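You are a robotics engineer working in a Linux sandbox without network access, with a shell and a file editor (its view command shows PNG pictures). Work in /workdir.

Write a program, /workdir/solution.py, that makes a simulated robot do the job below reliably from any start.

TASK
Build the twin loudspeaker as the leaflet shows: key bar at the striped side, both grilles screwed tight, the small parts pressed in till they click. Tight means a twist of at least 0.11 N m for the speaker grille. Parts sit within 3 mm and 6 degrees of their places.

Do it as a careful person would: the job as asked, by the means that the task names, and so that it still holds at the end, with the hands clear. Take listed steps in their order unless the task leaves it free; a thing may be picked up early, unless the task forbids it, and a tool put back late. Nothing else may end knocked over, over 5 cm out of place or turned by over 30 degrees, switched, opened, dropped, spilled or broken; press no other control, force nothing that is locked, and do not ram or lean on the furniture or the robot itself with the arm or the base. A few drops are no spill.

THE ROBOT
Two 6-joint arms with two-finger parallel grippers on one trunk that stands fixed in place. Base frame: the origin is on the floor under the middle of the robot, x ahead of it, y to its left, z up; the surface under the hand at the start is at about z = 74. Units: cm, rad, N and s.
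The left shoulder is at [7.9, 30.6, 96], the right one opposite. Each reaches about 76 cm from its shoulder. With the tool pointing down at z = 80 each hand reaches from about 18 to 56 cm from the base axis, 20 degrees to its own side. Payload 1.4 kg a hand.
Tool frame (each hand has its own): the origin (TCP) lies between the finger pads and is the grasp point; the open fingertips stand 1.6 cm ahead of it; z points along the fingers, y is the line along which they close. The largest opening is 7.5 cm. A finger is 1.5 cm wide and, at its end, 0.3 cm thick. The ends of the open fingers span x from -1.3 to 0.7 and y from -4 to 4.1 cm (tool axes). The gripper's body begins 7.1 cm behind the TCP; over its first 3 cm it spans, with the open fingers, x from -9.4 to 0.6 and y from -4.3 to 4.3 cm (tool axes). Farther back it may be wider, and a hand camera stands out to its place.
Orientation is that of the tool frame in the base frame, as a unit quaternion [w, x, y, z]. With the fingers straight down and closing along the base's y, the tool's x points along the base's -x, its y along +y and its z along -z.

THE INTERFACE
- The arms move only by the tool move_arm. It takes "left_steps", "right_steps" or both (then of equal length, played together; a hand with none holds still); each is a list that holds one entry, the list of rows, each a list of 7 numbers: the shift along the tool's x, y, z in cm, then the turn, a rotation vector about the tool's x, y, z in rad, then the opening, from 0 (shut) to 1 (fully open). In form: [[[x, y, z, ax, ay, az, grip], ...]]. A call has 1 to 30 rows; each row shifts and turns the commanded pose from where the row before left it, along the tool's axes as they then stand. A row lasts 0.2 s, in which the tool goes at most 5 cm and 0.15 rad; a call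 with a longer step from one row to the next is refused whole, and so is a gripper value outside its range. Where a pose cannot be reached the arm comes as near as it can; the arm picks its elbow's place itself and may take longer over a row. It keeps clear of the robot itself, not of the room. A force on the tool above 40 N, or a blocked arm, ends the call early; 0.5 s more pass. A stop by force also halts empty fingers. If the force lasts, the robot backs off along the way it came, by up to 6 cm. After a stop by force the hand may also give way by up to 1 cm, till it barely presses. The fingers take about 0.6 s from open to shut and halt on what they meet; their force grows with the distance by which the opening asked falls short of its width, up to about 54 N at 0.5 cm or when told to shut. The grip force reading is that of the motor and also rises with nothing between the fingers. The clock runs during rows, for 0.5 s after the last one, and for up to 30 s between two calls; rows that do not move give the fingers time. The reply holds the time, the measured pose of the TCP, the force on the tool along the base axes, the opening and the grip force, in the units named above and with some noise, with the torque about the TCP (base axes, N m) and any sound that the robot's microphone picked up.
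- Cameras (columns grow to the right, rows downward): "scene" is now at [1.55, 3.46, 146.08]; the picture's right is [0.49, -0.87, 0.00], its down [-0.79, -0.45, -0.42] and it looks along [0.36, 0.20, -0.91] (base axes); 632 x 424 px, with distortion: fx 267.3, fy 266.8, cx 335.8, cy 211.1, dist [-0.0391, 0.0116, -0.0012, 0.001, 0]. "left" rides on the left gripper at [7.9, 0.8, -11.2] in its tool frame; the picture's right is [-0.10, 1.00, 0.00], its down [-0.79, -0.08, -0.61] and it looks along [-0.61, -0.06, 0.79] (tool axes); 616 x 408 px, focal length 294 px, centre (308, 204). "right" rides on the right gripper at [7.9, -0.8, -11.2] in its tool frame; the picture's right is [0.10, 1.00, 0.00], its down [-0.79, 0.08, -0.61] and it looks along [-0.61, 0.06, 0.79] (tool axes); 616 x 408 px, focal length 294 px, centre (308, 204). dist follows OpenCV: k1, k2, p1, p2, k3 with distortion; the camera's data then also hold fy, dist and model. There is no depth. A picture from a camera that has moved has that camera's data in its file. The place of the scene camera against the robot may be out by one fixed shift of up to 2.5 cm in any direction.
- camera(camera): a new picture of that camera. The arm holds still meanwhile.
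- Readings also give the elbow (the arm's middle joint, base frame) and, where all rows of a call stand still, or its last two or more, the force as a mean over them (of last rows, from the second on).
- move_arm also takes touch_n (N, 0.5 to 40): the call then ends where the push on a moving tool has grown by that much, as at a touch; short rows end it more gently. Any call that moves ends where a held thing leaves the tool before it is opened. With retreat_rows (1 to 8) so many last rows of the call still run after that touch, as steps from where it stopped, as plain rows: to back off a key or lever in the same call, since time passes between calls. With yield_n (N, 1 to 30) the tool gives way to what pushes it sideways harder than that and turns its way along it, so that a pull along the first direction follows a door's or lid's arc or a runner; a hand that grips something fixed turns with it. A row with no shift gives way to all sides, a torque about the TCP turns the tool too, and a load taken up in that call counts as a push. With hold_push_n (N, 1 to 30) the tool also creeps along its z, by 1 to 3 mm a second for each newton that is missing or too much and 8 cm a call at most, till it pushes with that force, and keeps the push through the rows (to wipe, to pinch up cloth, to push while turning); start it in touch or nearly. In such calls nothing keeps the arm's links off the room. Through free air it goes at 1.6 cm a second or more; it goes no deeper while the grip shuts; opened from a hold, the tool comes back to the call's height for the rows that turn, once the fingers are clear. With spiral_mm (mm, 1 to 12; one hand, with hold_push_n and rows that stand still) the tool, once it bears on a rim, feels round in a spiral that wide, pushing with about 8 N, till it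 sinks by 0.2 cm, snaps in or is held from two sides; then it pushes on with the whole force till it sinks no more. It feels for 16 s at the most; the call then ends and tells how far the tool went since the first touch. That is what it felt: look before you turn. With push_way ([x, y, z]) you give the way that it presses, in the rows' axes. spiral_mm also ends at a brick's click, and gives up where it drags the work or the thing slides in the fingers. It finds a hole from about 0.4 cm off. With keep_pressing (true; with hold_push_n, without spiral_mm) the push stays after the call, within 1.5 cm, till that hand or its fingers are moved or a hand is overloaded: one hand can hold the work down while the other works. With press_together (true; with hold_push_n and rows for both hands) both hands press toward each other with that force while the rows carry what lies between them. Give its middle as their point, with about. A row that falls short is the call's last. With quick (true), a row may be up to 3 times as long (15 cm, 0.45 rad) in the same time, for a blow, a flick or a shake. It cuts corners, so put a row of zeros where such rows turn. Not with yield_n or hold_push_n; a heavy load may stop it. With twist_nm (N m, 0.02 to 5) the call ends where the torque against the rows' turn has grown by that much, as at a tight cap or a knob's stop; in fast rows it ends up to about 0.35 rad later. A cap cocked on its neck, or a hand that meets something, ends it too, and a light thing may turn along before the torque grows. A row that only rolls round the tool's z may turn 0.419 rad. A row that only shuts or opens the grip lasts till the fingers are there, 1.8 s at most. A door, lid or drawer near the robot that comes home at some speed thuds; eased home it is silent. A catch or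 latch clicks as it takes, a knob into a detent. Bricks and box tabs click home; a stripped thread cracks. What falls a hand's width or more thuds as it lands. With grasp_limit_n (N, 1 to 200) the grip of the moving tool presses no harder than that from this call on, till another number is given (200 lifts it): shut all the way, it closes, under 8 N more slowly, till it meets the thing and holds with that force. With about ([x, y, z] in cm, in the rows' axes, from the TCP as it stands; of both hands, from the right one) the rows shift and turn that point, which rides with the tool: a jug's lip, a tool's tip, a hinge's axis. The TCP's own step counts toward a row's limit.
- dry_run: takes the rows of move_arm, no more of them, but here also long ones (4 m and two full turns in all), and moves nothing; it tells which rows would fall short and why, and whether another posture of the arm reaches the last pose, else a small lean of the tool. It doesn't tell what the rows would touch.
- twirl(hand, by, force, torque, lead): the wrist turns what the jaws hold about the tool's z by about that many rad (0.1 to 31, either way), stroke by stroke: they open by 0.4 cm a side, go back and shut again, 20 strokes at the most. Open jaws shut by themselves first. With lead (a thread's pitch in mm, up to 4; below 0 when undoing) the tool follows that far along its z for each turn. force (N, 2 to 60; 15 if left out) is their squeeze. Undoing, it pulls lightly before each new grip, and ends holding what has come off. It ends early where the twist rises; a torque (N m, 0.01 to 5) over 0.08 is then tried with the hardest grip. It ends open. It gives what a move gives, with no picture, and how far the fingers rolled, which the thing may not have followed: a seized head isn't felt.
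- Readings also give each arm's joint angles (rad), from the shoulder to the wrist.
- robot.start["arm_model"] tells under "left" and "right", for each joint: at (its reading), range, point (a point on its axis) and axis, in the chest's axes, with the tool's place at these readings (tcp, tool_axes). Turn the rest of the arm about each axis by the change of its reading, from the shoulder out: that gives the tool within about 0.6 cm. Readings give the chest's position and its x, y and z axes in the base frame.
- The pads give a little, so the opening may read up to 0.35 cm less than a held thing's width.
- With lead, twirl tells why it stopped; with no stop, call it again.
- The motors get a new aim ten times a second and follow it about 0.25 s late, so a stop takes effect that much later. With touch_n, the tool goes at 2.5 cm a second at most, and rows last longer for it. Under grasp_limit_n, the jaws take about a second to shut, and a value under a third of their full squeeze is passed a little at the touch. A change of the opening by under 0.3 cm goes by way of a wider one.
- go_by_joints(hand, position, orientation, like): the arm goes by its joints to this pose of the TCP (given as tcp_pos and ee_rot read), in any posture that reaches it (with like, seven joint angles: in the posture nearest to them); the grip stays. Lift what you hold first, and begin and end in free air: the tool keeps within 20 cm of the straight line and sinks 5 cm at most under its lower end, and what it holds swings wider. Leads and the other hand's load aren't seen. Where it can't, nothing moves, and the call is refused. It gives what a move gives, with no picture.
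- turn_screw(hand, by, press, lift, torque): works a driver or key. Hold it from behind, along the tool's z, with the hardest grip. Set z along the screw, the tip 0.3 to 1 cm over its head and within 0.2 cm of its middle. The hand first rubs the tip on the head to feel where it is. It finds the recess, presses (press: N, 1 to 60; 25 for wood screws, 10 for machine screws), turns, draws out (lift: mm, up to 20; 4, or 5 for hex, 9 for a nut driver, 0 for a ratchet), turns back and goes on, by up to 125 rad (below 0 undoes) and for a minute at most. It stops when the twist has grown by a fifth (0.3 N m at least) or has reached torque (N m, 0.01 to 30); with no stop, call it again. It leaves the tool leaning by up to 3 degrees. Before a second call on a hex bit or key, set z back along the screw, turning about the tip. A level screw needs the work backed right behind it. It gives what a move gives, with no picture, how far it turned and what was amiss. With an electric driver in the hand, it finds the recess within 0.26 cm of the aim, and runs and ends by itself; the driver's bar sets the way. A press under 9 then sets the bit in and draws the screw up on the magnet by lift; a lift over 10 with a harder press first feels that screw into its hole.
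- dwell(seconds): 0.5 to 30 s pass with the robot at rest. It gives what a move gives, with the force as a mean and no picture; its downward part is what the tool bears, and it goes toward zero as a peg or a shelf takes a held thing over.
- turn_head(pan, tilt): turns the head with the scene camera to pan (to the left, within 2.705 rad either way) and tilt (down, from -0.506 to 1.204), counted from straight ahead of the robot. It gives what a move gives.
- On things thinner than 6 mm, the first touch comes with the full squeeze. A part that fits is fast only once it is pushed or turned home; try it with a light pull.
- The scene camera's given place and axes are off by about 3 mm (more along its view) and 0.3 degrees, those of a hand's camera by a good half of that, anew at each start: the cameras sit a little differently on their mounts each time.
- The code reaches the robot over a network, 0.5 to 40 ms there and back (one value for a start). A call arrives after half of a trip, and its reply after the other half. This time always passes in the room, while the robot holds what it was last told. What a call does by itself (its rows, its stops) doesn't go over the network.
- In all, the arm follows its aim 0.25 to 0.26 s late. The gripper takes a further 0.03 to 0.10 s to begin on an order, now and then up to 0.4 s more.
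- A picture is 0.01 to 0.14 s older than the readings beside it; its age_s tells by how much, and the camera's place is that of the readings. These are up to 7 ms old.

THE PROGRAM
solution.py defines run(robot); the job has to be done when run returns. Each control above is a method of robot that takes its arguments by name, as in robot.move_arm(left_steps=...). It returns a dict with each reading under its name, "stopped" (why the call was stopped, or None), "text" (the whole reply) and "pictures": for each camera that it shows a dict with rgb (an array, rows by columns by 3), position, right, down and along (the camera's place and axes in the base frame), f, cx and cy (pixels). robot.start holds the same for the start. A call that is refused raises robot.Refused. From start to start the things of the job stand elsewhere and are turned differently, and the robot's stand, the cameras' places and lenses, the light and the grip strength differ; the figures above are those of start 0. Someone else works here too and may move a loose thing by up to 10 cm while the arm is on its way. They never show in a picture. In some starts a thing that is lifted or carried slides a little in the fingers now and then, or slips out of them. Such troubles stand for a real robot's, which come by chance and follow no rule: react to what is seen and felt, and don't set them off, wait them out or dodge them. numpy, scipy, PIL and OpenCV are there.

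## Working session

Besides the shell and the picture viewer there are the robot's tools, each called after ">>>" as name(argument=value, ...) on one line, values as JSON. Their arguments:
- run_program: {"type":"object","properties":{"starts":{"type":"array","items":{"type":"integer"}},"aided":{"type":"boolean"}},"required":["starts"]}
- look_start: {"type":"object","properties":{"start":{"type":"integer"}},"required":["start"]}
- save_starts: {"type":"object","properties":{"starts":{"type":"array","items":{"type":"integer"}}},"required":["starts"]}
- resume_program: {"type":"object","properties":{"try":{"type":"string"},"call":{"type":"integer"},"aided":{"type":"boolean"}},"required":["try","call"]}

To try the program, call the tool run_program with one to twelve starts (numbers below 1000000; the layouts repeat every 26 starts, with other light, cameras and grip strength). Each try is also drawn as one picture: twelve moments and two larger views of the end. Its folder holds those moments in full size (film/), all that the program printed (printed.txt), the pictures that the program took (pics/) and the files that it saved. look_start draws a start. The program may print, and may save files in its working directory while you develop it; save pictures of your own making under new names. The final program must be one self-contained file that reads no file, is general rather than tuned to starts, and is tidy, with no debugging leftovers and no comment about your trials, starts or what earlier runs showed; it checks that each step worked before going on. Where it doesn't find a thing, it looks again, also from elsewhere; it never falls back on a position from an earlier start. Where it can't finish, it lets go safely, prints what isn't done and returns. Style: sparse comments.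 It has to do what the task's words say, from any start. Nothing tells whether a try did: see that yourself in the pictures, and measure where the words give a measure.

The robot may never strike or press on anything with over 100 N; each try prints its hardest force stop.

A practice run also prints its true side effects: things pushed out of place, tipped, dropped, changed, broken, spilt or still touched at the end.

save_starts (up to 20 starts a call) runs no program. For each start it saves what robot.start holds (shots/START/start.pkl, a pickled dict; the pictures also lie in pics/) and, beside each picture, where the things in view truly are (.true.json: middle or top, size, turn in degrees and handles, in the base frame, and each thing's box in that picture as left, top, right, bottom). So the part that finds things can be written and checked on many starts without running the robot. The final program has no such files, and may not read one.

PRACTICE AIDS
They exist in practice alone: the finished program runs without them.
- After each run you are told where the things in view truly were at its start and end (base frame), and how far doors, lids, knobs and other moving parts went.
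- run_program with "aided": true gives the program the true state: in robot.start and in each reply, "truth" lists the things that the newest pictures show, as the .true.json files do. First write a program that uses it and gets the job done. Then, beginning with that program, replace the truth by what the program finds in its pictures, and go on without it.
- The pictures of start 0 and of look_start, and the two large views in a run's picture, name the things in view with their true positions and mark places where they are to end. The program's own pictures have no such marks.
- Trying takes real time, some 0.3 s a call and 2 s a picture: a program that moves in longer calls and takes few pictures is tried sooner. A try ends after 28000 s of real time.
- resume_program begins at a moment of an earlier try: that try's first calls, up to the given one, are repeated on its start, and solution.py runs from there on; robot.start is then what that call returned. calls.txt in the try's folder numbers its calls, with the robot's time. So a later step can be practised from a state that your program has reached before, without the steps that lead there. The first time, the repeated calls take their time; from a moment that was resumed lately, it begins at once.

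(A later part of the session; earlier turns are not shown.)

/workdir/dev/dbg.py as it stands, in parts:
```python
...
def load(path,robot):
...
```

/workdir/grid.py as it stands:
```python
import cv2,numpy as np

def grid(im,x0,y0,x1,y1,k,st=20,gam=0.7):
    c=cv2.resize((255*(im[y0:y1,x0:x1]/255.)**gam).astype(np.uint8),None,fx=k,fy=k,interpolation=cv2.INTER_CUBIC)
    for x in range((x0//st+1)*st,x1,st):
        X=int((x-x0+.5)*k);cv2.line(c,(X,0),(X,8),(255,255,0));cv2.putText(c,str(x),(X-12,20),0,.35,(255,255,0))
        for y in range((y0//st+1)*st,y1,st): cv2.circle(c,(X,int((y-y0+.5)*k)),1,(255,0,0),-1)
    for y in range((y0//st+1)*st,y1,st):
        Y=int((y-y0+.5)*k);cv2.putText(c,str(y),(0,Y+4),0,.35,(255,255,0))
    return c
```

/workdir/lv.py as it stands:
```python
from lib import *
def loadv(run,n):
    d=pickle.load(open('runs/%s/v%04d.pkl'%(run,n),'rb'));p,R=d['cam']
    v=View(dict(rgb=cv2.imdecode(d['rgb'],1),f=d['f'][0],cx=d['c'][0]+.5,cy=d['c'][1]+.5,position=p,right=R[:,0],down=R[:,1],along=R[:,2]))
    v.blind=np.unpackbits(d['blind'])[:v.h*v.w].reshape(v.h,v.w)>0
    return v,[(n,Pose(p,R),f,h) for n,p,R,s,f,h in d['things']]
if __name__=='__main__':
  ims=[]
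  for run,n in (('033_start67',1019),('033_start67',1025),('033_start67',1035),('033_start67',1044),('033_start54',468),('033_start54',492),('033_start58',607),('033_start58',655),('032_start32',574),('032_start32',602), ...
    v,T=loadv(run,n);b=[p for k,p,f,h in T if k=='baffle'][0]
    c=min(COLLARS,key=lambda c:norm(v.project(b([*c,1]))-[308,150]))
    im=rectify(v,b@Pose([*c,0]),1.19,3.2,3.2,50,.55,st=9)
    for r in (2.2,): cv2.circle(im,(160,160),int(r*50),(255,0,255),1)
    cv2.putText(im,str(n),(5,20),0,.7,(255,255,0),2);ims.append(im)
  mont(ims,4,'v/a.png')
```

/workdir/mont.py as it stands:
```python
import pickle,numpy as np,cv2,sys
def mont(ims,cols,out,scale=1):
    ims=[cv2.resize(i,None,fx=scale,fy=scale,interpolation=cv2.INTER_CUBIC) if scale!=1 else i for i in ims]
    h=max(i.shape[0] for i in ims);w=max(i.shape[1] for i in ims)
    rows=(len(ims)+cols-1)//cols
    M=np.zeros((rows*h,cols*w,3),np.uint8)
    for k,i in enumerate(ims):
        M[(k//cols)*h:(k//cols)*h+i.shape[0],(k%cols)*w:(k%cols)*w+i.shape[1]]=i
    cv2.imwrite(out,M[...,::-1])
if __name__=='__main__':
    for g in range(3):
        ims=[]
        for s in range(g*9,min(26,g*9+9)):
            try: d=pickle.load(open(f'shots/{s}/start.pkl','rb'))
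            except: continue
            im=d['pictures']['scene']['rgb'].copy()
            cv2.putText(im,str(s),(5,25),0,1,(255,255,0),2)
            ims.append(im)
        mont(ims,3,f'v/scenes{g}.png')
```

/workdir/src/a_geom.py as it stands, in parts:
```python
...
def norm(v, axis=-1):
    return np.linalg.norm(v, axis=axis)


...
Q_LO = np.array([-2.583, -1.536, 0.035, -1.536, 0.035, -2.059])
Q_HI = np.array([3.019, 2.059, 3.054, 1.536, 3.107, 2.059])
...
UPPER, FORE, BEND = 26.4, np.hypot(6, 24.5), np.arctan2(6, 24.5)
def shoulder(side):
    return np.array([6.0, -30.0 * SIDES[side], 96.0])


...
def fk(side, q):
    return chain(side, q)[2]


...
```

View /workdir/v/a.png

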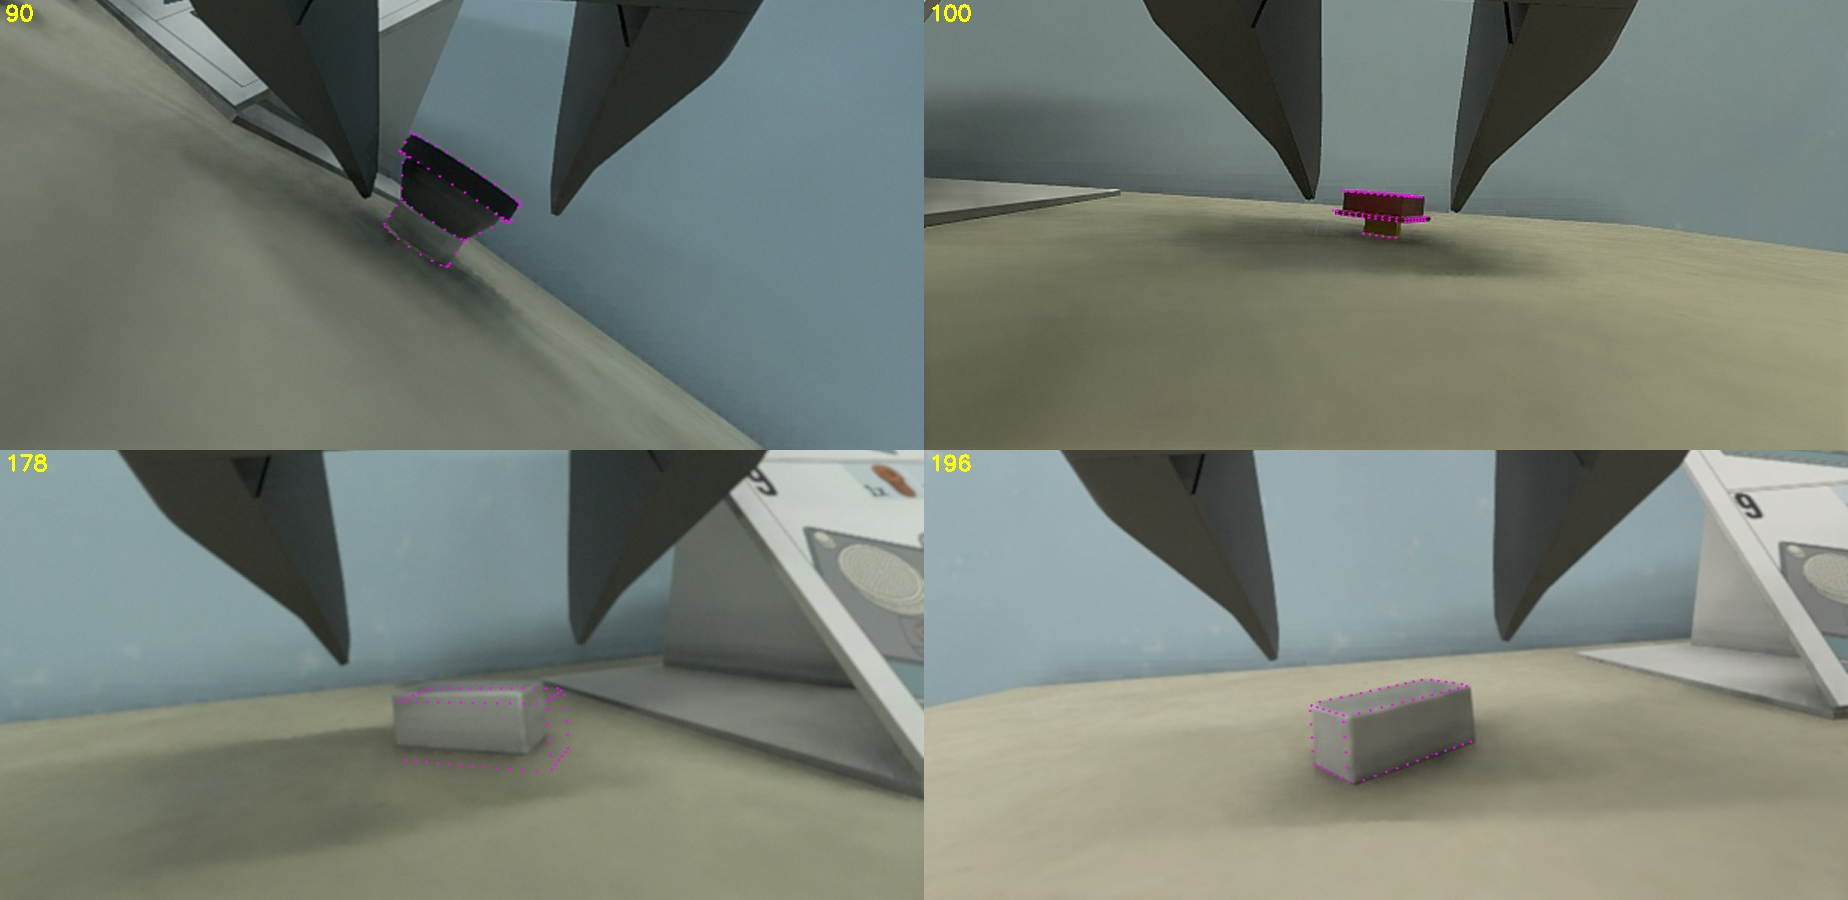

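```bash
cd /workdir && cat off.py; python - <<'E'
from lib import *
import pickle
A=pickle.load(open('runs/042_start18/aims.pkl','rb'))
for n,side,ok,aim,q,bias,f,t in A[-14:]:
    p=fk(side,q);a=fk(side,aim)
    print(n,side,ok,'q',np.round(q,2),'tcp',p.p.round(1),'aim',a.p.round(1),'f',f)
E
ls runs/042_start18 | grep -v -E "^(o|v)0"
```

```text
from lv import *
exec(open('dev/dbg.py').read())
class Dummy:
    n=0;Refused=Exception
def state(run,n): return load('/workdir/runs/%s/state_%d.pkl'%(run,n),Dummy())
class Still:
    def place_camera(s,v): pass
def wview(W,run,n):
    v,T=loadv(run,n);v.owner=W.arms[0] if pickle.load(open('runs/%s/v%04d.pkl'%(run,n),'rb'))['side']=='left' else W.arms[1]
    W.mask_robot=lambda view:None
    return v,T
import json
def pic(run,name):
    d=json.load(open('runs/%s/pics/%s.json'%(run,name)));d['rgb']=cv2.imread('runs/%s/pics/%s.png'%(run,name))[...,::-1];return d
rawview=_view;Arm.view=_view
168 right True q [ 0.05  0.87  1.94 -0.97  1.61  0.04] tcp [ 63.7 -27.4  81.1] aim [ 63.5 -27.4  79.7] f [-4.  -0.9 10. ]
169 right True q [ 0.05  0.87  1.94 -0.97  1.61  0.04] tcp [ 63.7 -27.4  81. ] aim [ 63.4 -27.4  79.5] f [-5.4  1.  11.2]
170 right True q [ 0.05  0.87  1.94 -0.98  1.61  0.04] tcp [ 63.7 -27.3  81.1] aim [ 63.4 -27.4  79.3] f [-5.4  0.5 13.2]
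171 right True q [ 0.05  0.88  1.94 -0.98  1.61  0.04] tcp [ 63.7 -27.3  81.1] aim [ 63.4 -27.4  79. ] f [-7.8 -1.7 15.8]
172 right True q [ 0.05  0.88  1.94 -0.99  1.61  0.04] tcp [ 63.7 -27.3  81.1] aim [ 63.3 -27.4  78.8] f [-9.3 -0.9 17.6]
173 right True q [ 0.05  0.72  1.96 -0.85  1.61  0.04] tcp [ 63.7 -27.3  86. ] aim [ 63.6 -27.3  86.5] f [ 4.7  0.8 -2.7]
174 right True q [-1.51 -0.21  1.61  1.4   1.57 -0.01] tcp [  7.6 -53.7 107.7] aim [  7.7 -53.6 108.1] f [ 0.9  0.5 -1.9]
176 left True q [-0.22  1.45  0.5   0.2   1.29 -0.12] tcp [75.7 41.4 79.2] aim [76.1 41.2 79.9] f [ 1.1  0.5 -1.4]
177 left 2 q [-0.22  1.44  0.49  0.19  1.29 -0.12] tcp [76.3 41.4 80.6] aim [76.1 41.2 79.9] f [-9.9 -2.7  0.3]
179 left True q [-0.22  1.39  0.48  0.26  1.29 -0.12] tcp [75.9 41.4 82.9] aim [76.5 41.5 85. ] f [-3.   0.1 -2.1]
180 left False q [-0.22  1.41  0.46  0.36  1.29 -0.12] tcp [74.4 41.1 80.8] aim [74.4 41.1 80.8] f [ 8.1  1.5 -1.5]
181 left True q [-0.22  1.34  0.48  0.4   1.29 -0.12] tcp [74.1 41.  83.6] aim [74.1 41.  82.7] f [-35.3  -7.   -1.8]
182 left 2 q [-0.22  1.38  0.48  0.44  1.29 -0.12] tcp [73.1 40.7 80.9] aim [74.1 41.  83.6] f [12.4  3.7 -2.6]
183 left False q [-0.22  1.4   0.5   0.57  1.29 -0.12] tcp [69.9 40.1 77.3] aim [69.9 40.1 77.3] f [ 3.5  0.8 -3. ]
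aims.pkl
calls.txt
film
film.png
pics
printed.txt
solution.py
state_154.pkl
state_183.pkl
```

View /workdir/runs/042_start18/film.png

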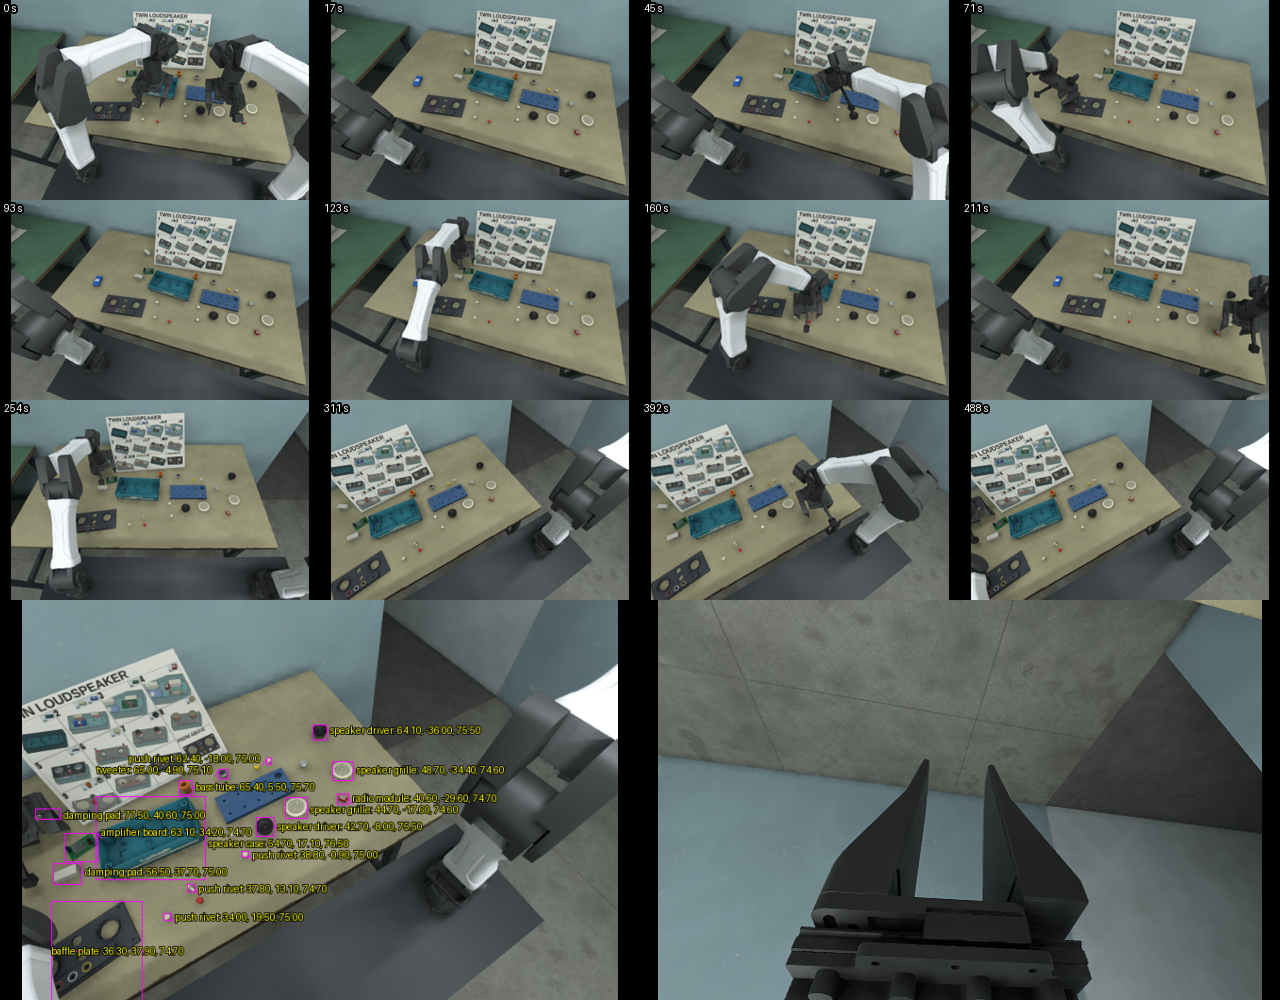

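```bash
cd /workdir && sed -n 60,152p src/a_geom.py; python - <<'E'
from lib import *
import pickle,glob
print('BEND',BEND,Q_LO,Q_HI,shoulder('left'))
rows=[]
for f in glob.glob('runs/0[34]*/aims.pkl'):
    try: A=pickle.load(open(f,'rb'))
    except Exception: continue
    for r in A:
        n,side,ok,aim,q,bias,F,t=r
        if q[2]-BEND<0.6: rows.append((q[2]-BEND,norm(F),ok is False,f[5:18],n))
import collections
for lo in np.arange(.1,.6,.05):
    s=[r for r in rows if lo<=r[0]<lo+.05]
    if s: print('%.2f'%lo,len(s),'max %.0f p90 %.0f'%(max(r[1] for r in s),np.percentile([r[1] for r in s],90)),'stops',[(r[3],r[4]) for r in s if r[2]])
E
```

```text
        self.R = np.eye(3) if R is None else np.array(R, float)

    def __matmul__(self, o):
        return Pose(self.p + self.R @ o.p, self.R @ o.R)

    def __call__(self, pts):
        return np.asarray(pts, float) @ self.R.T + self.p

    @property
    def inv(self):
        return Pose(-self.R.T @ self.p, self.R.T)

    @property
    def yaw(self):
        return np.arctan2(self.R[1, 0] - self.R[0, 1], self.R[0, 0] + self.R[1, 1])

    @property
    def tilt(self):
        return np.arccos(np.clip(self.R[2, 2], -1, 1))

    def shifted(self, d):
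        return Pose(self.p + d, self.R)

    def nudged(self, x):
        """Shift by x[:3] and turn by x[3:] about its own origin, both in the parent's axes."""
        return Pose(self.p + x[:3], rotm(x[3:]) @ self.R)

    def minus(self, o):
        return np.r_[self.p - o.p, rotv(self.R @ o.R.T)]


def flat(x, y, yaw=0.0, z=TABLE):
    return Pose([x, y, z], rz(yaw))


# ---------------------------------------------------------------- kinematics

Q_LO = np.array([-2.583, -1.536, 0.035, -1.536, 0.035, -2.059])
Q_HI = np.array([3.019, 2.059, 3.054, 1.536, 3.107, 2.059])
WRIST_TCP = np.array([4.4, 0.0, 16.63])
UPPER, FORE, BEND = 26.4, np.hypot(6, 24.5), np.arctan2(6, 24.5)


def shoulder(side):
    return np.array([6.0, -30.0 * SIDES[side], 96.0])


def chain(side, q):
    """Joint points, joint axes and the tool's pose."""
    s = SIDES[side]
    A = rz(s * q[0])
    p1 = shoulder(side)
    p2 = p1 + 2 * A[:, 0]
    p3 = p2 + UPPER * (A @ ry(q[1]))[:, 2]
    p4 = p3 + A @ ry(q[1] + q[2]) @ [-6, 0, 24.5]
    B = A @ ry(q[1] + q[2] + q[3])
    w = p4 + 7.4 * B[:, 2]
    R = B @ rx(s * (q[4] - PI / 2)) @ rz(s * q[5])
    axes = [s * UP, A[:, 1], A[:, 1], A[:, 1], s * B[:, 0], s * R[:, 2]]
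    return np.array([p1, p2, p3, p4, w, w]), np.array(axes), Pose(w + R @ WRIST_TCP, R)


def fk(side, q):
    return chain(side, q)[2]


def jacobian(side, q):
    pts, axes, tool = chain(side, q)
    return np.vstack([np.cross(axes, tool.p - pts).T, axes.T])


def ik(side, pose):
    s = SIDES[side]
    w = pose.p - pose.R @ WRIST_TCP - shoulder(side)
    a = np.arctan2(w[1], w[0])
    M = rz(-a) @ pose.R
    pitch = np.arctan2(M[0, 2], M[2, 2]) % (2 * PI)
    r, z = np.hypot(w[0], w[1]) - 2 - 7.4 * np.sin(pitch), w[2] - 7.4 * np.cos(pitch)
    c = (r * r + z * z - UPPER ** 2 - FORE ** 2) / (2 * UPPER * FORE)
    if abs(c) > 1:
        return None
    e = np.arccos(c)
    q2 = np.arctan2(r, z) - np.arctan2(FORE * np.sin(e), UPPER + FORE * c)
    return np.array([s * a, q2, e + BEND, pitch - q2 - e - BEND,
                     PI / 2 + s * np.arcsin(np.clip(-M[1, 2], -1, 1)), s * np.arctan2(M[1, 0], M[1, 1])])


def cam_mount(side):
    s = SIDES[side]
    along = unit([-0.609, 0.06 * s, 0.791])
    right = np.array([0.0975 * s, 0.995, 0.0])
    right = unit(right - along * (along @ right))
    return Pose([7.895, -0.778 * s, -11.23], np.c_[right, np.cross(along, right), along])
BEND 0.2401710078601731 [-2.58 -1.54  0.04 -1.54  0.04 -2.06] [3.02 2.06 3.05 1.54 3.11 2.06] [ 6. 30. 96.]
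0.10 44 max 15 p90 12 stops []
0.15 83 max 13 p90 11 stops []
0.20 91 max 36 p90 11 stops [('042_start18/a', 180)]
0.25 115 max 15 p90 12 stops [('042_start18/a', 183)]
0.30 214 max 19 p90 13 stops []
0.35 235 max 17 p90 13 stops []
0.40 235 max 17 p90 14 stops []
0.45 333 max 17 p90 14 stops []
0.50 383 max 18 p90 13 stops []
0.55 410 max 16 p90 12 stops []
```

```bash
cd /workdir && cat src/d_parts.py
```

```text
# ---------------------------------------------------------------- the parts
# Each frame has its origin under the part's middle. The case's striped side faces -y.

POSTS = [(a * 9.9, b * 4.4) for a in (-1, 1) for b in (1, -1)]
COLLARS = [(-6.4, 1.2), (6.4, 1.2)]
KEYS = {"red": -5.0, "white": -2.2, "yellow": 0.6, "knob": 4.6}
SOCKET = (-2.2, 0.5)
DECK = 4.4


def case_shape():
    S = Shape().paint("teal").box(0, 0, 11.1, 5.6, 0, 0.4)
    for s in (1, -1):
        S.box(0, s * 5.69, 11.3, 0.11, 0, 5).box(s * 11.19, 0, 0.11, 5.8, 0, 5)
    S.pen(1, LIGHT, TEAL).rect(0, 0, 11.28, 5.78, 5, 0.4)
    S.pen(0.7, LIGHT).rect(0, 0, 11.055, 5.555, 5, 0.3, hole=True)
    S.paint(None)
    for x, y in POSTS:
        S.box(x, y, 0.795, 0.795, 0.4, 4.41).pen(1, LIGHT).rect(x, y, 0.795, 0.795, 4.41, 0.25)
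        S.pen(1.5, LIGHT).rect(x, y, 0.29, 0.29, 4.41, 0.05, hole=True)
    S.pen(0.7, LIGHT)
    for x, y, u, v, half in ((5, 3.8, 2.79, 1.47, 0.45), (-5, 3.8, 2.79, 1.47, 0.45), (-4.8, -1.4, 3.79, 2.13, 0.7)):
        for a in (1, -1):
            for b in (1, -1):
                for bar in ((x + a * u, y + b * (v - half + 0.09), 0.09, half),
                            (x + a * (u - half + 0.09), y + b * v, half, 0.09)):
                    S.box(*bar, 0.4, 1.31).rect(*bar, 1.31, 0.1)
    for a in (1, -1):
        S.ring(4.8 + a * 2.7, -1.4 + a * 1.7, 0.29, 0.85)
    return S


def baffle_shape(loose):
    S = Shape().paint("slate")
    holes = [(*c, 1.955) for c in COLLARS] + [(0, 3.3, 1.03), (0, -0.5, 1.03)] + [(*p, 0.32) for p in POSTS]
    S.box(0, 0, 10.94, 5.44, 0.02, 0.48, holes)
    if loose:
        S.pen(1, LIGHT, DARK).rect(0, 0, 10.94, 5.44, 0.48, 0.2).pen(1, DARK).rect(0, 0, 10.94, 5.44, 0.02, 0.2)
    for x, y, r in holes:
        S.pen(1 if r > 1 else 2, LIGHT, DARK if loose else ANY).ring(x, y, r, 0.48, hole=True)
        if loose:
            S.pen(1, DARK).ring(x, y, r, 0.02, hole=True)
    S.pen(0.6, LIGHT)
    for x, y in COLLARS:
        S.drum(x, y, 2.495, 0.48, 0.92, 2.31).ring(x, y, 2.495, 0.92).ring(x, y, 2.31, 0.92, hole=True)
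    S.box(0, -3.8, 6.6, 1.2, 0.48, 1.4).rect(0, -3.8, 6.6, 1.2, 1.4, 0.3)
    for name, x in KEYS.items():
        S.pen(2, LIGHT).ring(x, -3.8, 0.32, 1.4, hole=True)
        if name != "knob":
            S.pen(1.2, LIGHT).ring(x, -3.8, 0.72, 1.4, hole=True).ring(x, -3.8, 0.91, 1.4)
    return S


def pin_shape(paint, cue, r, z0, z1, bevel):
    """A round head on a stem with a ball end."""
    S = Shape(0.12).paint("dim").lump(np.r_[circle(0, 0, 0.25, 0), circle(0, 0, 0.25, z0)])
    S.paint("mirror" if paint == "silver" else paint).drum(0, 0, r - 0.015, z0, z1 - bevel)
    S.paint(paint).drum(0, 0, r - bevel, z1 - bevel, z1 - 0.5 * bevel)
    S.paint(None).drum(0, 0, 0.22, 0.2, z0).drum(0, 0, 0.14, 0.07, 0.2)
    if bevel > 0.1:
        S.pen(1, ANY, cue, rounded=1.55 * bevel).ring(0, 0, r, z1).pen(0.4).ring(0, 0, r - bevel, z1)
        S.pen(0.5, LIGHT, cue).ring(0, 0, r, z1 - bevel)
    else:
        S.pen(1.5, ANY if paint == "silver" else LIGHT, cue).ring(0, 0, r - 0.3 * bevel, z1 - 0.3 * bevel)
    weight = 0.5 if paint == "silver" else 1
    S.pen(weight, ANY, cue, True, 0.03).ring(0, 0, r, z0).pen(weight, cue).flank(0, 0, r, z0, r, z1 - 0.13)
    return S.flank(0, 0, 0.25, 0.2, 0.25, z0).pen(2 * weight, ANY, cue, True, 0.24).ring(0, 0, 0.25, 0)


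def tube_shape():
    S = Shape(0.16).paint("orange").drum(0, 0, 0.98, 0, 2.8).turned(1.35, 2.8, 3.4, ORANGE, rounded=0.12)
    S.pen(1, ORANGE).flank(0, 0, 0.98, 0.1, 0.98, 2.8).pen(1, ANY, ORANGE, True).ring(0, 0, 0.98, 0)
    return S.pen(1, LIGHT).ring(0, 0, 0.825, 3.4, hole=True)


def tweeter_shape():
    S = Shape(0.16).paint("steel").drum(0, 0, 0.98, 0, 1.11).turned(1.35, 1.11, 1.73, ANY, ANY, 0.13)
    S.pen(0.5).flank(0, 0, 0.98, 0.1, 0.98, 1.11).pen(0.5, under=True).ring(0, 0, 0.98, 0)
    S.paint("black").lump(np.r_[circle(0, 0, 0.78, 1.73), circle(0, 0, 0.45, 2.07), [(0, 0, 2.2)]])
    return S.paint(None).drum(0, 0, 0.6, 1.73, 1.98).pen(1.5, LIGHT).ring(0, 0, 0.79, 1.73, hole=True)


def driver_shape():
    S = Shape(0.22).paint("steel").drum(0, 0, 1.28, 0, 1.02).pen(0.5).flank(0, 0, 1.28, 0, 1.28, 1.02).ring(0, 0, 1.28, 0)
    S.paint("black").lump(np.r_[circle(0, 0, 1.3, 1.02), circle(0, 0, 2.06, 2.31)]).turned(2.2, 2.31, 3, DARK)
    S.paint(None).drum(0, 0, 1.28, 1.02, 2.31).drum(0, 0, 1.65, 1.7, 2.31)
    return S.flank(0, 0, 1.3, 1.02, 2.06, 2.31).pen(1, ANY, DARK, True).ring(0, 0, 1.28, 1.02)


def seated_driver_shape():
    S = Shape(0.22).drum(0, 0, 1.28, 0, 2.31).drum(0, 0, 2.19, 2.31, 2.98, 1.95)
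    return S.pen(1, LIGHT, ANY).ring(0, 0, 2.2, 3).pen(1, LIGHT).ring(0, 0, 1.94, 3, hole=True).pen(0.5).ring(0, 0, 0.69, 2.44)


def grille_shape():
    return Shape().paint("cream").turned(2.95, 0, 1.0, ANY).drum(0, 0, 2.5, 1.0, 1.12)


def pad_shape():
    S = Shape(0.2).paint("foam").block(2.5, 1.2, 0.05, 1.95, ANY, 0.05).pen(0.5)
    for a in (1, -1):
        for b in (1, -1):
            S.flank(a * 2.35, b * 1.05, 0.15, 0.15, 0.15, 1.85)
    return S


def battery_shape():
    S = Shape(0.22).paint("blue").block(3.5, 1.86, 0, 1.8, BLUE, 0.55)
    return S.paint("white").box(0, 0, 0.82, 1.22, 1.7, 1.8).pen(1, BLUE).rect(0, 0, 0.82, 1.22, 1.8, hole=True)


def radio_shape():
    S = Shape(0.12).paint("gold").box(0, 0, 0.15, 0.6, 0, 0.6).pen(0.5, ANY, YELLOW, True).rect(0, 0, 0.15, 0.6, 0.03)
    S.paint("red").box(0, 0, 0.92, 1.3, 0.6, 0.7)
    S.pen(1, ANY, RED, True).rect(0, 0, 0.92, 1.3, 0.62).pen(1, ANY, RED).rect(0, 0, 0.92, 1.3, 0.7)
    S.box(0, 0, 0.8, 1.12, 0.7, 1.35).pen(1, LIGHT, RED).rect(0, 0, 0.8, 1.12, 1.35)
    return S.paint("steel").box(0, 0, 0.61, 0.82, 1.35, 1.38).pen(1.5, RED).rect(0, 0, 0.61, 0.82, 1.38, hole=True)


def amplifier_shape():
    S = Shape(0.18).paint("green").box(0, 0, 3.3, 2.3, 0, 0.16)
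    S.pen(1, LIGHT, GREEN).rect(0, 0, 3.3, 2.3, 0.16, 0.15).pen(1, ANY, GREEN, True).rect(0, 0, 3.3, 2.3, 0, 0.15)
    S.paint("steel").box(0.5, 0, 1.11, 1.11, 0.16, 1.35).pen(0.6, GREY).rect(0.5, 0, 1.11, 1.11, 0.16)
    S.pen(0.6, LIGHT).rect(0.5, 0, 1.11, 1.11, 1.35)
    S.paint("black").box(*SOCKET, 0.44, 0.95, 0.16, 0.83).pen(1, LIGHT, GREY).rect(*SOCKET, 0.44, 0.95, 0.83)
    S.pen(1, DARK).rect(*SOCKET, 0.44, 0.95, 0.16).pen(1, LIGHT).rect(*SOCKET, 0.17, 0.63, 0.83, 0.02, hole=True)
    for s in (1, -1):
        S.pen(1.5, GREEN).ring(s * 2.7, s * 1.7, 0.21, 0.16, hole=True)
    for y in (-0.55, -1.52):
        S.drum(2.65, y, 0.36, 0.16, 1.3).pen(0.4, GREY).ring(2.65, y, 0.36, 1.3).flank(2.65, y, 0.36, 0.16, 0.36, 1.3)
    return S


def rack_shape():
    return Shape(0.3).paint("navy").block(10.05, 4.38, 0, 1.17, BLUE)


def leaflet_shape():
    S = Shape().paint("white").lump([(x, y, z) for y in (-22.2, 22.2) for x, z in ((-1, 0), (15, 24.5), (18, 0))]).paint(None)
    for u in np.arange(12) / 12:
        S.box(9 + 7 * u, 0, 9 - 7 * u, 21.2, 25 * u, 25 * u + 2.1)
    return S


class Kind:
    """period is the turn about z that leaves the part as it was, 0 for a round one.
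    A grip is a point between the pads, the way they close (None for any), the width, and how far out on the fingers.
    It can lie as in rests, and falls back to one of them from those in leans."""

    def __init__(self, shape, count, period, grips=(), mass=0.01, flips=True):
        self.shape, self.count, self.period, self.grips, self.mass = shape, count, period, grips, mass
        self.hull = np.concatenate([P for P, _ in shape.lumps])
        self.size = np.ptp(self.hull, axis=0).max()
        bulk = [np.ptp(P, axis=0).prod() for P, _ in shape.lumps]
        self.centre = np.average([P.mean(0) for P, _ in shape.lumps], 0, bulk)
        self.radius = norm(self.hull - self.centre).max()
        self.skin = np.r_[self.hull, shape.E[::4, :3]] if self.size > 4.5 else self.hull
        self.paints = {colour for _, colour in shape.lumps}
        self.rests = [np.eye(3)]
        for turn, span in ((rx, 181), (ry, 181 if period else 0)):
            ways = [turn(a) for a in np.radians(np.arange(-2, span + 4, 2))]
            high = [((self.centre - self.hull) @ R[2]).max() for R in ways]
            self.rests += [ways[i] for i in range(8, len(ways) - 1)
                           if high[i - 1] > high[i] <= high[i + 1] and (flips or ways[i][2, 2] > -0.9)]
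        self.leans = [rotm(0.35 * unit(rotv(R))) @ R for R in self.rests if -0.1 < R[2, 2] < 0.9]

    def filling(self):
        """Points on and in the part, close enough together to tell where fingers would meet it."""
        P = np.concatenate([np.linspace(a, b, int(norm(b - a) / 0.1) + 2) for V, _ in self.shape.lumps for a, b in combinations(V, 2)])
        return P[np.unique(np.rint(P / 0.09), axis=0, return_index=True)[1]]

    def resting(self, x, y, R, floor=TABLE):
        """The pose with the centre over x, y and the lowest point on the floor."""
        return Pose(np.r_[[x, y] - (R @ self.centre)[:2], floor - (self.hull @ R[2]).min() * (R[2, 2] < 0.9999)], R)


def kinds():
    def round_kind(shape, count, z, width, out, flips=True):
        return Kind(shape, count, 0, [((0, 0, z), None, width, out)], flips=flips)

    walls = [((x, s * 5.67, 4.0), PI / 2, 0.25, 0.6) for s in (1, -1) for x in (0, -2, 2, -4, 4, -6, 6)]
    walls += [((s * 11.17, y, 3.7), 0, 0.25, 0.6) for s in (1, -1) for y in (0, -1.5, 1.5)]
    out = {
        "case": Kind(case_shape(), 1, 2 * PI, walls, 0.27),
        "rack": Kind(rack_shape(), 1, PI),
        "leaflet": Kind(leaflet_shape(), 1, 2 * PI),
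        "baffle": Kind(baffle_shape(True), 1, 2 * PI, [((x, -3.8, 1.05), PI / 2, 2.4, 1.15) for x in (0, -1.5, 1.5, -3, 3)], 0.12),
        "pad": Kind(pad_shape(), 2, PI, [((0, 0, 1.5), 0, 5.0, 1.0), ((0, 0, 1.3), PI / 2, 2.4, 0.8)], flips=False),
        "battery": Kind(battery_shape(), 1, PI, [((0, 0, 1.0), PI / 2, 3.7, 0.9), ((0, 0, 1.0), 0, 7.0, 0.9)], 0.06),
        "amplifier": Kind(amplifier_shape(), 1, 2 * PI, [((0.5, 0, 0.9), way, 2.2, 1.1) for way in (PI / 2, 0)], 0.02),
        "radio": Kind(radio_shape(), 1, PI, [((0, 0, 1.15), PI / 2, 2.24, 1.33), ((0, 0, 1.15), 0, 1.6, 1.33)]),
        "rivet": round_kind(pin_shape("cream", ANY, 0.695, 1.355, 1.98, 0.14), 4, 1.65, 1.4, 1.2),
        "driver": Kind(driver_shape(), 2, 0, [((0, 0, 2.6), None, 4.4, 1.2), ((0, 0, 2.8), None, 4.4, 1.33), ((0, 0, 0.5), None, 2.56, 1.1)]),
        "grille": round_kind(grille_shape(), 2, 0.65, 5.9, 1.2, False),
        "tube": round_kind(tube_shape(), 1, 3.1, 2.7, 1.2),
        "tweeter": round_kind(tweeter_shape(), 1, 1.42, 2.7, 1.2),
        "knob": round_kind(pin_shape("silver", ANY, 1.06, 0.82, 2.15, 0.07), 1, 1.6, 2.1, 1.05),
    }
    for name, cue in (("yellow", YELLOW), ("white", ANY), ("red", RED)):
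        out[name] = round_kind(pin_shape(name, cue, 0.69, 0.82, 1.55, 0.06), 1, 1.22, 1.4, 1.2)
    return out


KINDS = kinds()
SEATED = {"baffle": baffle_shape(False), "driver": seated_driver_shape()}
```

```bash
cd /workdir && cat src/g_things.py src/e_belief.py lv.py; sed -n 195,334p src/b_track.py
```

```text
# ---------------------------------------------------------------- the head and the things

class Head:
    def __init__(self, robot, belief):
        self.robot, self.belief = robot, belief
        self.at = belief.block([1.2, 1.2, 1.2, 0.006, 0.006, 0.006])

    def view(self, pic=None):
        view = View(pic or self.robot.camera(camera="scene")["pictures"]["scene"])
        view.owner = self
        self.place_camera(view)
        return view

    def place_camera(self, view):
        view.cam, view.errors = view.told.nudged(self.belief.x[self.at]), (self.at, np.eye(6))


def lineage(thing):
    return lineage(thing.parent) + [thing] if isinstance(thing.parent, Thing) else [thing]


class Thing:
    """Its pose is kept against its parent: the room, a hand or another thing."""

    def __init__(self, belief, name, pose, spread):
        self.belief, self.name, self.kind = belief, name, KINDS[name]
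        self.shape, self.sure, self.fitted, self.clicked, self.astray = self.kind.shape, False, False, False, False
        self.at, self.lead, self.home, self.turned, self.twists = belief.block(np.ones(6)), 0.0, None, 0.0, []
        self.looks, self.guesses = [], []
        self.put(pose, spread)
        belief.things.append(self)

    def __repr__(self):
        return "%s at %.1f, %.1f" % (self.name, *self.centre[:2])

    def put(self, pose, spread, turn=None):
        self.parent, self.local = None, pose
        lean = 0.001 if pose.tilt < 0.01 else 0.04
        turn = turn or min(spread / self.kind.radius, 0.15) * (1 if self.kind.period or lean > 0.01 else 0.05)
        self.belief.reset(self.at, [spread, spread, 0.01 + lean, lean, lean, turn])

    def stir(self, shift, turn, rise=0.0, lean=0.0):
        self.belief.loosen(self.at, [shift, shift, rise, lean, lean, turn])

    @property
    def pose(self):
        return self.local if self.parent is None else self.parent.pose @ self.local

    @property
    def centre(self):
        return self.pose(self.kind.centre)

    def errors(self):
        if self.parent is None:
            return self.belief.rows((self.at, np.eye(6)))
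        base = self.parent.pose
        return self.belief.rows((self.at, np.kron(np.eye(2), base.R))) \
            + carried(base.p, base(self.local.p)) @ self.parent.errors()

    def attach(self, parent):
        pose, G = self.pose, self.errors()
        if parent is not None:
            base = parent.pose
            G = np.kron(np.eye(2), base.R.T) @ (G - carried(base.p, pose.p) @ parent.errors())
            pose = base.inv @ pose
        self.belief.redefine(self.at, G)
        self.parent, self.local = parent, pose

    def expected(self, view):
        """How the thing's apparent pose hangs on the belief, and its covariance."""
        at, A = view.errors
        p = self.pose.p
        G = self.errors() - self.belief.rows((at, carried(view.cam.p, p) @ A))
        ray = p - view.cam.p
        S = self.belief.spread(G) + np.diag(np.square([0.012] * 3 + [0.0012 + 0.025 / self.kind.size ** 2] * 3))
        blur = 0.0012 if self.name in LARGE else (0.003 if self.kind.size > 4.5 else 0.005) * (1 + isinstance(self.parent, Arm))
        S[:3, :3] += np.outer(ray, ray) * (blur * norm(ray) / self.kind.size) ** 2
        return G, S

    def sight(self, view, others=(), least=0.45):
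        """Find it in a view near where it is expected."""
        G, S = self.expected(view)
        pose, size = self.pose, self.kind.size
        across = np.linalg.svd([pose.p - view.cam.p])[2][1:]
        reach = 3 * np.sqrt(np.linalg.eigvalsh(across @ S[:3, :3] @ across.T)[-1]) * view.f[0] / norm(pose.p - view.cam.p)
        info = np.linalg.inv(S)
        if reach < 3.5:
            fit = track(view, self.shape, pose, info, others, (3, 2, 1.5, 1.5))
        else:
            steps = min(int(2 * np.sqrt(S[5, 5]) * size / 1.2), 12)
            turns = np.outer(np.arange(-steps, steps + 1), [0, 0, 0, 0, 0, 1.2 / size])
            fit = seek(view, self.shape, pose, info, min(reach, 70), others, turns)
        if self.name in LARGE and view.dist is None:
            least = max(least, 0.62 if reach > 12 else 0.54)
            if reach > 6 and fit.match < 0.68 and fit.count > 100:
                nudges = np.random.default_rng(0).multivariate_normal(np.zeros(6), 1.5 * S, 20)
                nudges[:, :3] -= nudges[:, :3] @ across.T @ across
                fit = max(fit, seek(view, self.shape, pose, info, min(reach, 70), others, nudges, tries=5), key=lambda f: f.match)
        change = fit.pose.minus(pose)
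        fit.surprise = change @ np.linalg.solve(S, change)
        fit.good = fit.match > least and fit.surprise < 40 and fit.count > (25 if self.name in LARGE and reach > 3.5 else 5)
        return fit

    def accept(self, view, fit):
        G, S = self.expected(view)
        self.belief.learn(G, S, fit.pose.minus(self.pose), fit.info)
        view.owner.place_camera(view)


# ---------------------------------------------------------------- what is believed

class Belief:
    """One Kalman filter over the errors of the arms and cameras and the poses of all things."""

    def __init__(self):
        self.x, self.P, self.things, self.spare = np.zeros(0), np.zeros((0, 0)), [], []

    def restart(self, x, P):
        self.x, self.P, self.things[:], self.spare = x.copy(), P.copy(), [], []

    def block(self, sigma):
        n, m = len(self.x), len(sigma)
        if not self.spare:
            self.x, self.P = np.pad(self.x, (0, m)), np.pad(self.P, (0, m))
        at = self.spare.pop() if self.spare else slice(n, n + m)
        self.reset(at, sigma)
        return at

    def release(self, at):
        self.spare.append(at)

    def reset(self, at, sigma):
        self.P[at] = self.P[:, at] = 0
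        self.loosen(at, sigma)

    def loosen(self, at, sigma):
        self.P[at, at] += np.diag(np.square(sigma))

    def loosen_along(self, at, way):
        way = np.pad(way, (0, 6 - len(way)))
        self.P[at, at] += np.outer(way, way)

    def fade(self, at, keep, sigma):
        self.x[at] *= keep
        self.P[at] *= keep
        self.P[:, at] *= keep
        self.loosen(at, np.asarray(sigma) * np.sqrt(1 - keep ** 2))

    def rows(self, *parts):
        G = np.zeros((len(parts[0][1]), len(self.x)))
        for at, J in parts:
            G[:, at] += J
        return G

    def spread(self, G):
        return G @ self.P @ G.T

    def redefine(self, at, G):
        """From now on the states at stand for G x."""
        self.P[at] = G @ self.P
        self.P[:, at] = self.P @ G.T

    def know(self, G, change, sigma):
        """G x is found to be off by change, give or take sigma."""
        K = self.P @ G.T @ np.linalg.inv(self.spread(G) + np.diag(np.square(sigma)))
        self.update(K @ change, K @ G @ self.P)

    def learn(self, G, S, change, info):
        """G x had the covariance S, and a measurement with that information has moved it by change."""
        K = self.P @ G.T @ np.linalg.inv(S)
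        self.update(K @ change, K @ (S - np.linalg.inv(np.linalg.inv(S) + info)) @ K.T)

    def update(self, step, gain):
        self.x += step
        self.P -= (gain + gain.T) / 2
        for thing in self.things:
            thing.local = thing.local.nudged(self.x[thing.at])
            self.x[thing.at] = 0


def carried(point, to):
    """Maps a small shift and turn about point to the same motion about to."""
    T = np.eye(6)
    T[:3, 3:] = -skew(to - point)
    return T
from lib import *
def loadv(run,n):
    d=pickle.load(open('runs/%s/v%04d.pkl'%(run,n),'rb'));p,R=d['cam']
    v=View(dict(rgb=cv2.imdecode(d['rgb'],1),f=d['f'][0],cx=d['c'][0]+.5,cy=d['c'][1]+.5,position=p,right=R[:,0],down=R[:,1],along=R[:,2]))
    v.blind=np.unpackbits(d['blind'])[:v.h*v.w].reshape(v.h,v.w)>0
    return v,[(n,Pose(p,R),f,h) for n,p,R,s,f,h in d['things']]
if __name__=='__main__':
  ims=[]
  for run,n in (('033_start67',1019),('033_start67',1025),('033_start67',1035),('033_start67',1044),('033_start54',468),('033_start54',492),('033_start58',607),('033_start58',655),('032_start32',574),('032_start32',602),('032_start32',606),('032_start32',610)):
    v,T=loadv(run,n);b=[p for k,p,f,h in T if k=='baffle'][0]
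    c=min(COLLARS,key=lambda c:norm(v.project(b([*c,1]))-[308,150]))
    im=rectify(v,b@Pose([*c,0]),1.19,3.2,3.2,50,.55,st=9)
    for r in (2.2,): cv2.circle(im,(160,160),int(r*50),(255,0,255),1)
    cv2.putText(im,str(n),(5,20),0,.7,(255,255,0),2);ims.append(im)
  mont(ims,4,'v/a.png')
        return self.cam.p + d * ((z - self.cam.p[2]) / np.minimum(d[..., 2:], -1e-3))

    def clear(self, uv, border=3):
        u, v = uv[..., 0], uv[..., 1]
        ok = (u > border) & (u < self.w - 1 - border) & (v > border) & (v < self.h - 1 - border)
        return ok & ~self.blind[np.clip(np.rint(v), 0, self.h - 1).astype(int),
                                np.clip(np.rint(u), 0, self.w - 1).astype(int)]

    def sample(self, uv, img=None):
        uv = np.asarray(uv, np.float32)
        flat_uv = uv.reshape(-1, 2)
        pad = np.zeros((-len(flat_uv) % 512, 2), np.float32)
        grid = np.r_[flat_uv, pad].reshape(-1, 512, 2)
        img = self.tone if img is None else img
        out = cv2.remap(img, grid, None, cv2.INTER_LINEAR, borderMode=cv2.BORDER_REPLICATE)
        return out.reshape(-1, *img.shape[2:])[:len(flat_uv)].reshape(*uv.shape[:-1], *img.shape[2:])

    def outline(self, shape, pose, others=()):
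        """The visible edge samples of a shape: points, pixels, inward pixel normals, weights and cues."""
        eye = pose.inv(self.cam.p)
        P, T, W, C = shape.edges(eye)
        Q = self.cam.inv(pose(P))
        uv = self.lens(Q)
        k = np.flatnonzero(self.clear(uv) & (Q[:, 2] > 3))
        k = k[~shape.hides(P[k], eye)]
        for other, at, grow in others:
            k = k[~other.hides(at.inv(pose(P[k])), at.inv(self.cam.p), grow)]
        t = (self.project(pose(P[k] + 0.01 * T[k])) - uv[k]) * 100 * shape.gap
        return P[k], uv[k], unit(t)[:, ::-1] * [1, -1], W[k] * np.minimum(norm(t) / 3, 1), C[k]

    def snap(self, uv, n, cue, reach):
        """Offset to the likeliest edge near each sample, and its strength."""
        s = np.arange(-reach - 1, reach + 1.25, 0.5)
        t = n[:, ::-1] * [1, -1]
        pts = uv[:, None, None] + s[None, :, None, None] * n[:, None, None] \
            + np.array([-1.0, 0, 1.0])[None, None, :, None] * t[:, None, None]
        prof = self.sample(pts, self.soft).mean(2)
        step = (prof[:, 2:] - prof[:, :-2]) / np.sqrt(3)
        gain = 110 / (40 + prof[:, 1:-1])

        def strength(step):
            return np.where(cue[:, None] == ANY, norm(step), (step * CUES[cue][:, None]).sum(2))

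        g = strength(step * gain)
        ok = self.clear(pts[:, 1:-1, 1], 1)
        mid = g[:, 1:-1]
        peak = (mid >= g[:, :-2]) & (mid > g[:, 2:]) & (mid > 0) & ok[:, :-2] & ok[:, 2:]
        score = peak * mid / (np.abs(mid) + 8) * np.exp(-0.7 * (s[2:-2] / reach) ** 2)
        i, j = np.arange(len(uv)), score.argmax(1) + 1
        found, g = score.max(1) > 0, strength(step * gain[i, j][:, None])
        j = np.clip(j - 1 + np.argmax([g[i, j - 1], g[i, j], g[i, j + 1]], 0), 1, g.shape[1] - 2)
        a, b, c = g[i, j - 1], g[i, j], g[i, j + 1]
        return found * (s[j + 1] + np.clip(0.25 * (a - c) / np.minimum(a - 2 * b + c, -1e-6), -0.5, 0.5)), b * found

    def shift_scores(self, uv, n, w, cue, reach):
        """How well the samples lie on edges, for every picture shift up to reach."""
        r = int(min(reach, 79))
        if self.slope is None:
            self.slope = [np.pad(cv2.Sobel(self.tone, cv2.CV_32F, i, 1 - i, scale=0.125 / 3 ** 0.5)
                                 * ~self.blind[..., None], ((80, 80), (80, 80), (0, 0))) for i in (1, 0)]
        px = np.rint(uv).astype(int) + 80
        lo, hi = px.min(0) - r, px.max(0) + r + 1
        gx, gy = (g[lo[1]:hi[1], lo[0]:hi[0]] for g in self.slope)
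        way = np.rint(np.arctan2(n[:, 1], n[:, 0]) / (PI / 8)).astype(int) % np.where(cue == ANY, 8, 16)
        total = np.zeros((2 * r + 1, 2 * r + 1), np.float32)
        for c in set(cue):
            ax, ay = (gx, gy) if c == ANY else (g @ CUES[c].astype(np.float32) for g in (gx, gy))
            for k in set(way[cue == c]):
                co, si = float(np.cos(k * PI / 8)), float(np.sin(k * PI / 8))
                across, along = ax * co + ay * si, ay * co - ax * si
                g = (across ** 2 - along ** 2).sum(2) if c == ANY else across * np.abs(across) - along ** 2
                g = np.maximum(g, 0)
                g = cv2.GaussianBlur(g / (g + 6), (0, 0), 0.8)
                pick = (cue == c) & (way == k)
                for (u, v), wk in zip(px[pick] - lo, w[pick]):
                    total += wk * g[v - r:v + r + 1, u - r:u + r + 1]
        return total / max(w.sum(), 1e-6)


class Fit:
    def __init__(self, pose, info, match, count):
        self.pose, self.info, self.match, self.count = pose, info, match, count

    def __repr__(self):
        return "match %.2f of %d" % (self.match, self.count)


def prior_info(sigma):
    return np.diag(1 / np.asarray(sigma, float) ** 2)


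def track(view, shape, start, info, others=(), reaches=(5, 3, 2, 1.5, 1.5), mean=None):
    """Refine a shape's pose in a view; info is the prior's information about mean."""
    pose, mean = start, mean or start
    H, match, total = np.zeros((6, 6)), 0.0, 0.0
    for reach in reaches:
        P, uv, n, w, cue = view.outline(shape, pose, others)
        if len(P) < 6:
            return Fit(pose, np.zeros((6, 6)), 0.0, 0)
        d, g = view.snap(uv, n, cue, reach)
        goal = ((uv + d[:, None] * n) * n).sum(1)
        sure = g * g / (g * g + 25)
        X = pose(P)
        dn = np.stack([((view.project(X + e * 0.01) - uv) * n).sum(1) * 100 for e in np.eye(3)], 1)
        J = np.c_[dn, np.cross(X - pose.p, dn)]
        scale = min(1.0, 60 / w.sum()) / 0.5 ** 2
        for width in (reach, 0.7 * reach, 0.5 * reach):
            r = goal - (view.project(pose(P)) * n).sum(1)
            k = scale * w * sure / (1 + (r / max(width, 0.6)) ** 2) ** 2
            H = J.T @ (J * k[:, None])
            pose = pose.nudged(np.linalg.solve(H + info, J.T @ (k * r) + info @ mean.minus(pose)))
        r = goal - (view.project(pose(P)) * n).sum(1)
        total = w.sum()
        match = (w * g * g / (g * g + 4) * np.exp(-(r / 0.9) ** 2)).sum() / total
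    return Fit(pose, H, match, total)


def seek(view, shape, start, info, reach, others=(), nudges=np.zeros((1, 6)), reaches=(5, 4, 3, 2, 1.5, 1.5), tries=3):
    """Like track, after a coarse search over picture shifts for each of the nudged poses."""
    found = []
    for nudge in nudges:
        pose = start.nudged(nudge)
        P, uv, n, w, cue = view.outline(shape, pose, others)
        if len(P) < 6:
            continue
        k = slice(None, None, max(1, len(P) // 300))
        score = view.shift_scores(uv[k], n[k], w[k], cue[k], reach)
        peaks = np.argwhere(score == ndimage.maximum_filter(score, 5))
        for v, u in peaks[np.argsort(-score[tuple(peaks.T)])[:tries]]:
            found.append((score[v, u], pose, pose(P).mean(0), np.array([u, v]) - len(score) // 2))
    best = Fit(start, np.zeros((6, 6)), 0.0, 0)
    for _, pose, mid, shift in sorted(found, key=lambda f: -f[0])[:tries]:
        at = view.project(mid)
        G = np.stack([(view.project(mid + e * 0.01) - at) * 100 for e in np.eye(3)], 1)
        J = np.c_[G, -G @ skew(mid - pose.p)]
        pose = pose.nudged(np.linalg.solve(J.T @ J + info, J.T @ shift))
        fit = track(view, shape, pose, info, others, reaches, start)
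        if fit.match > best.match:
            best = fit
    return best
```

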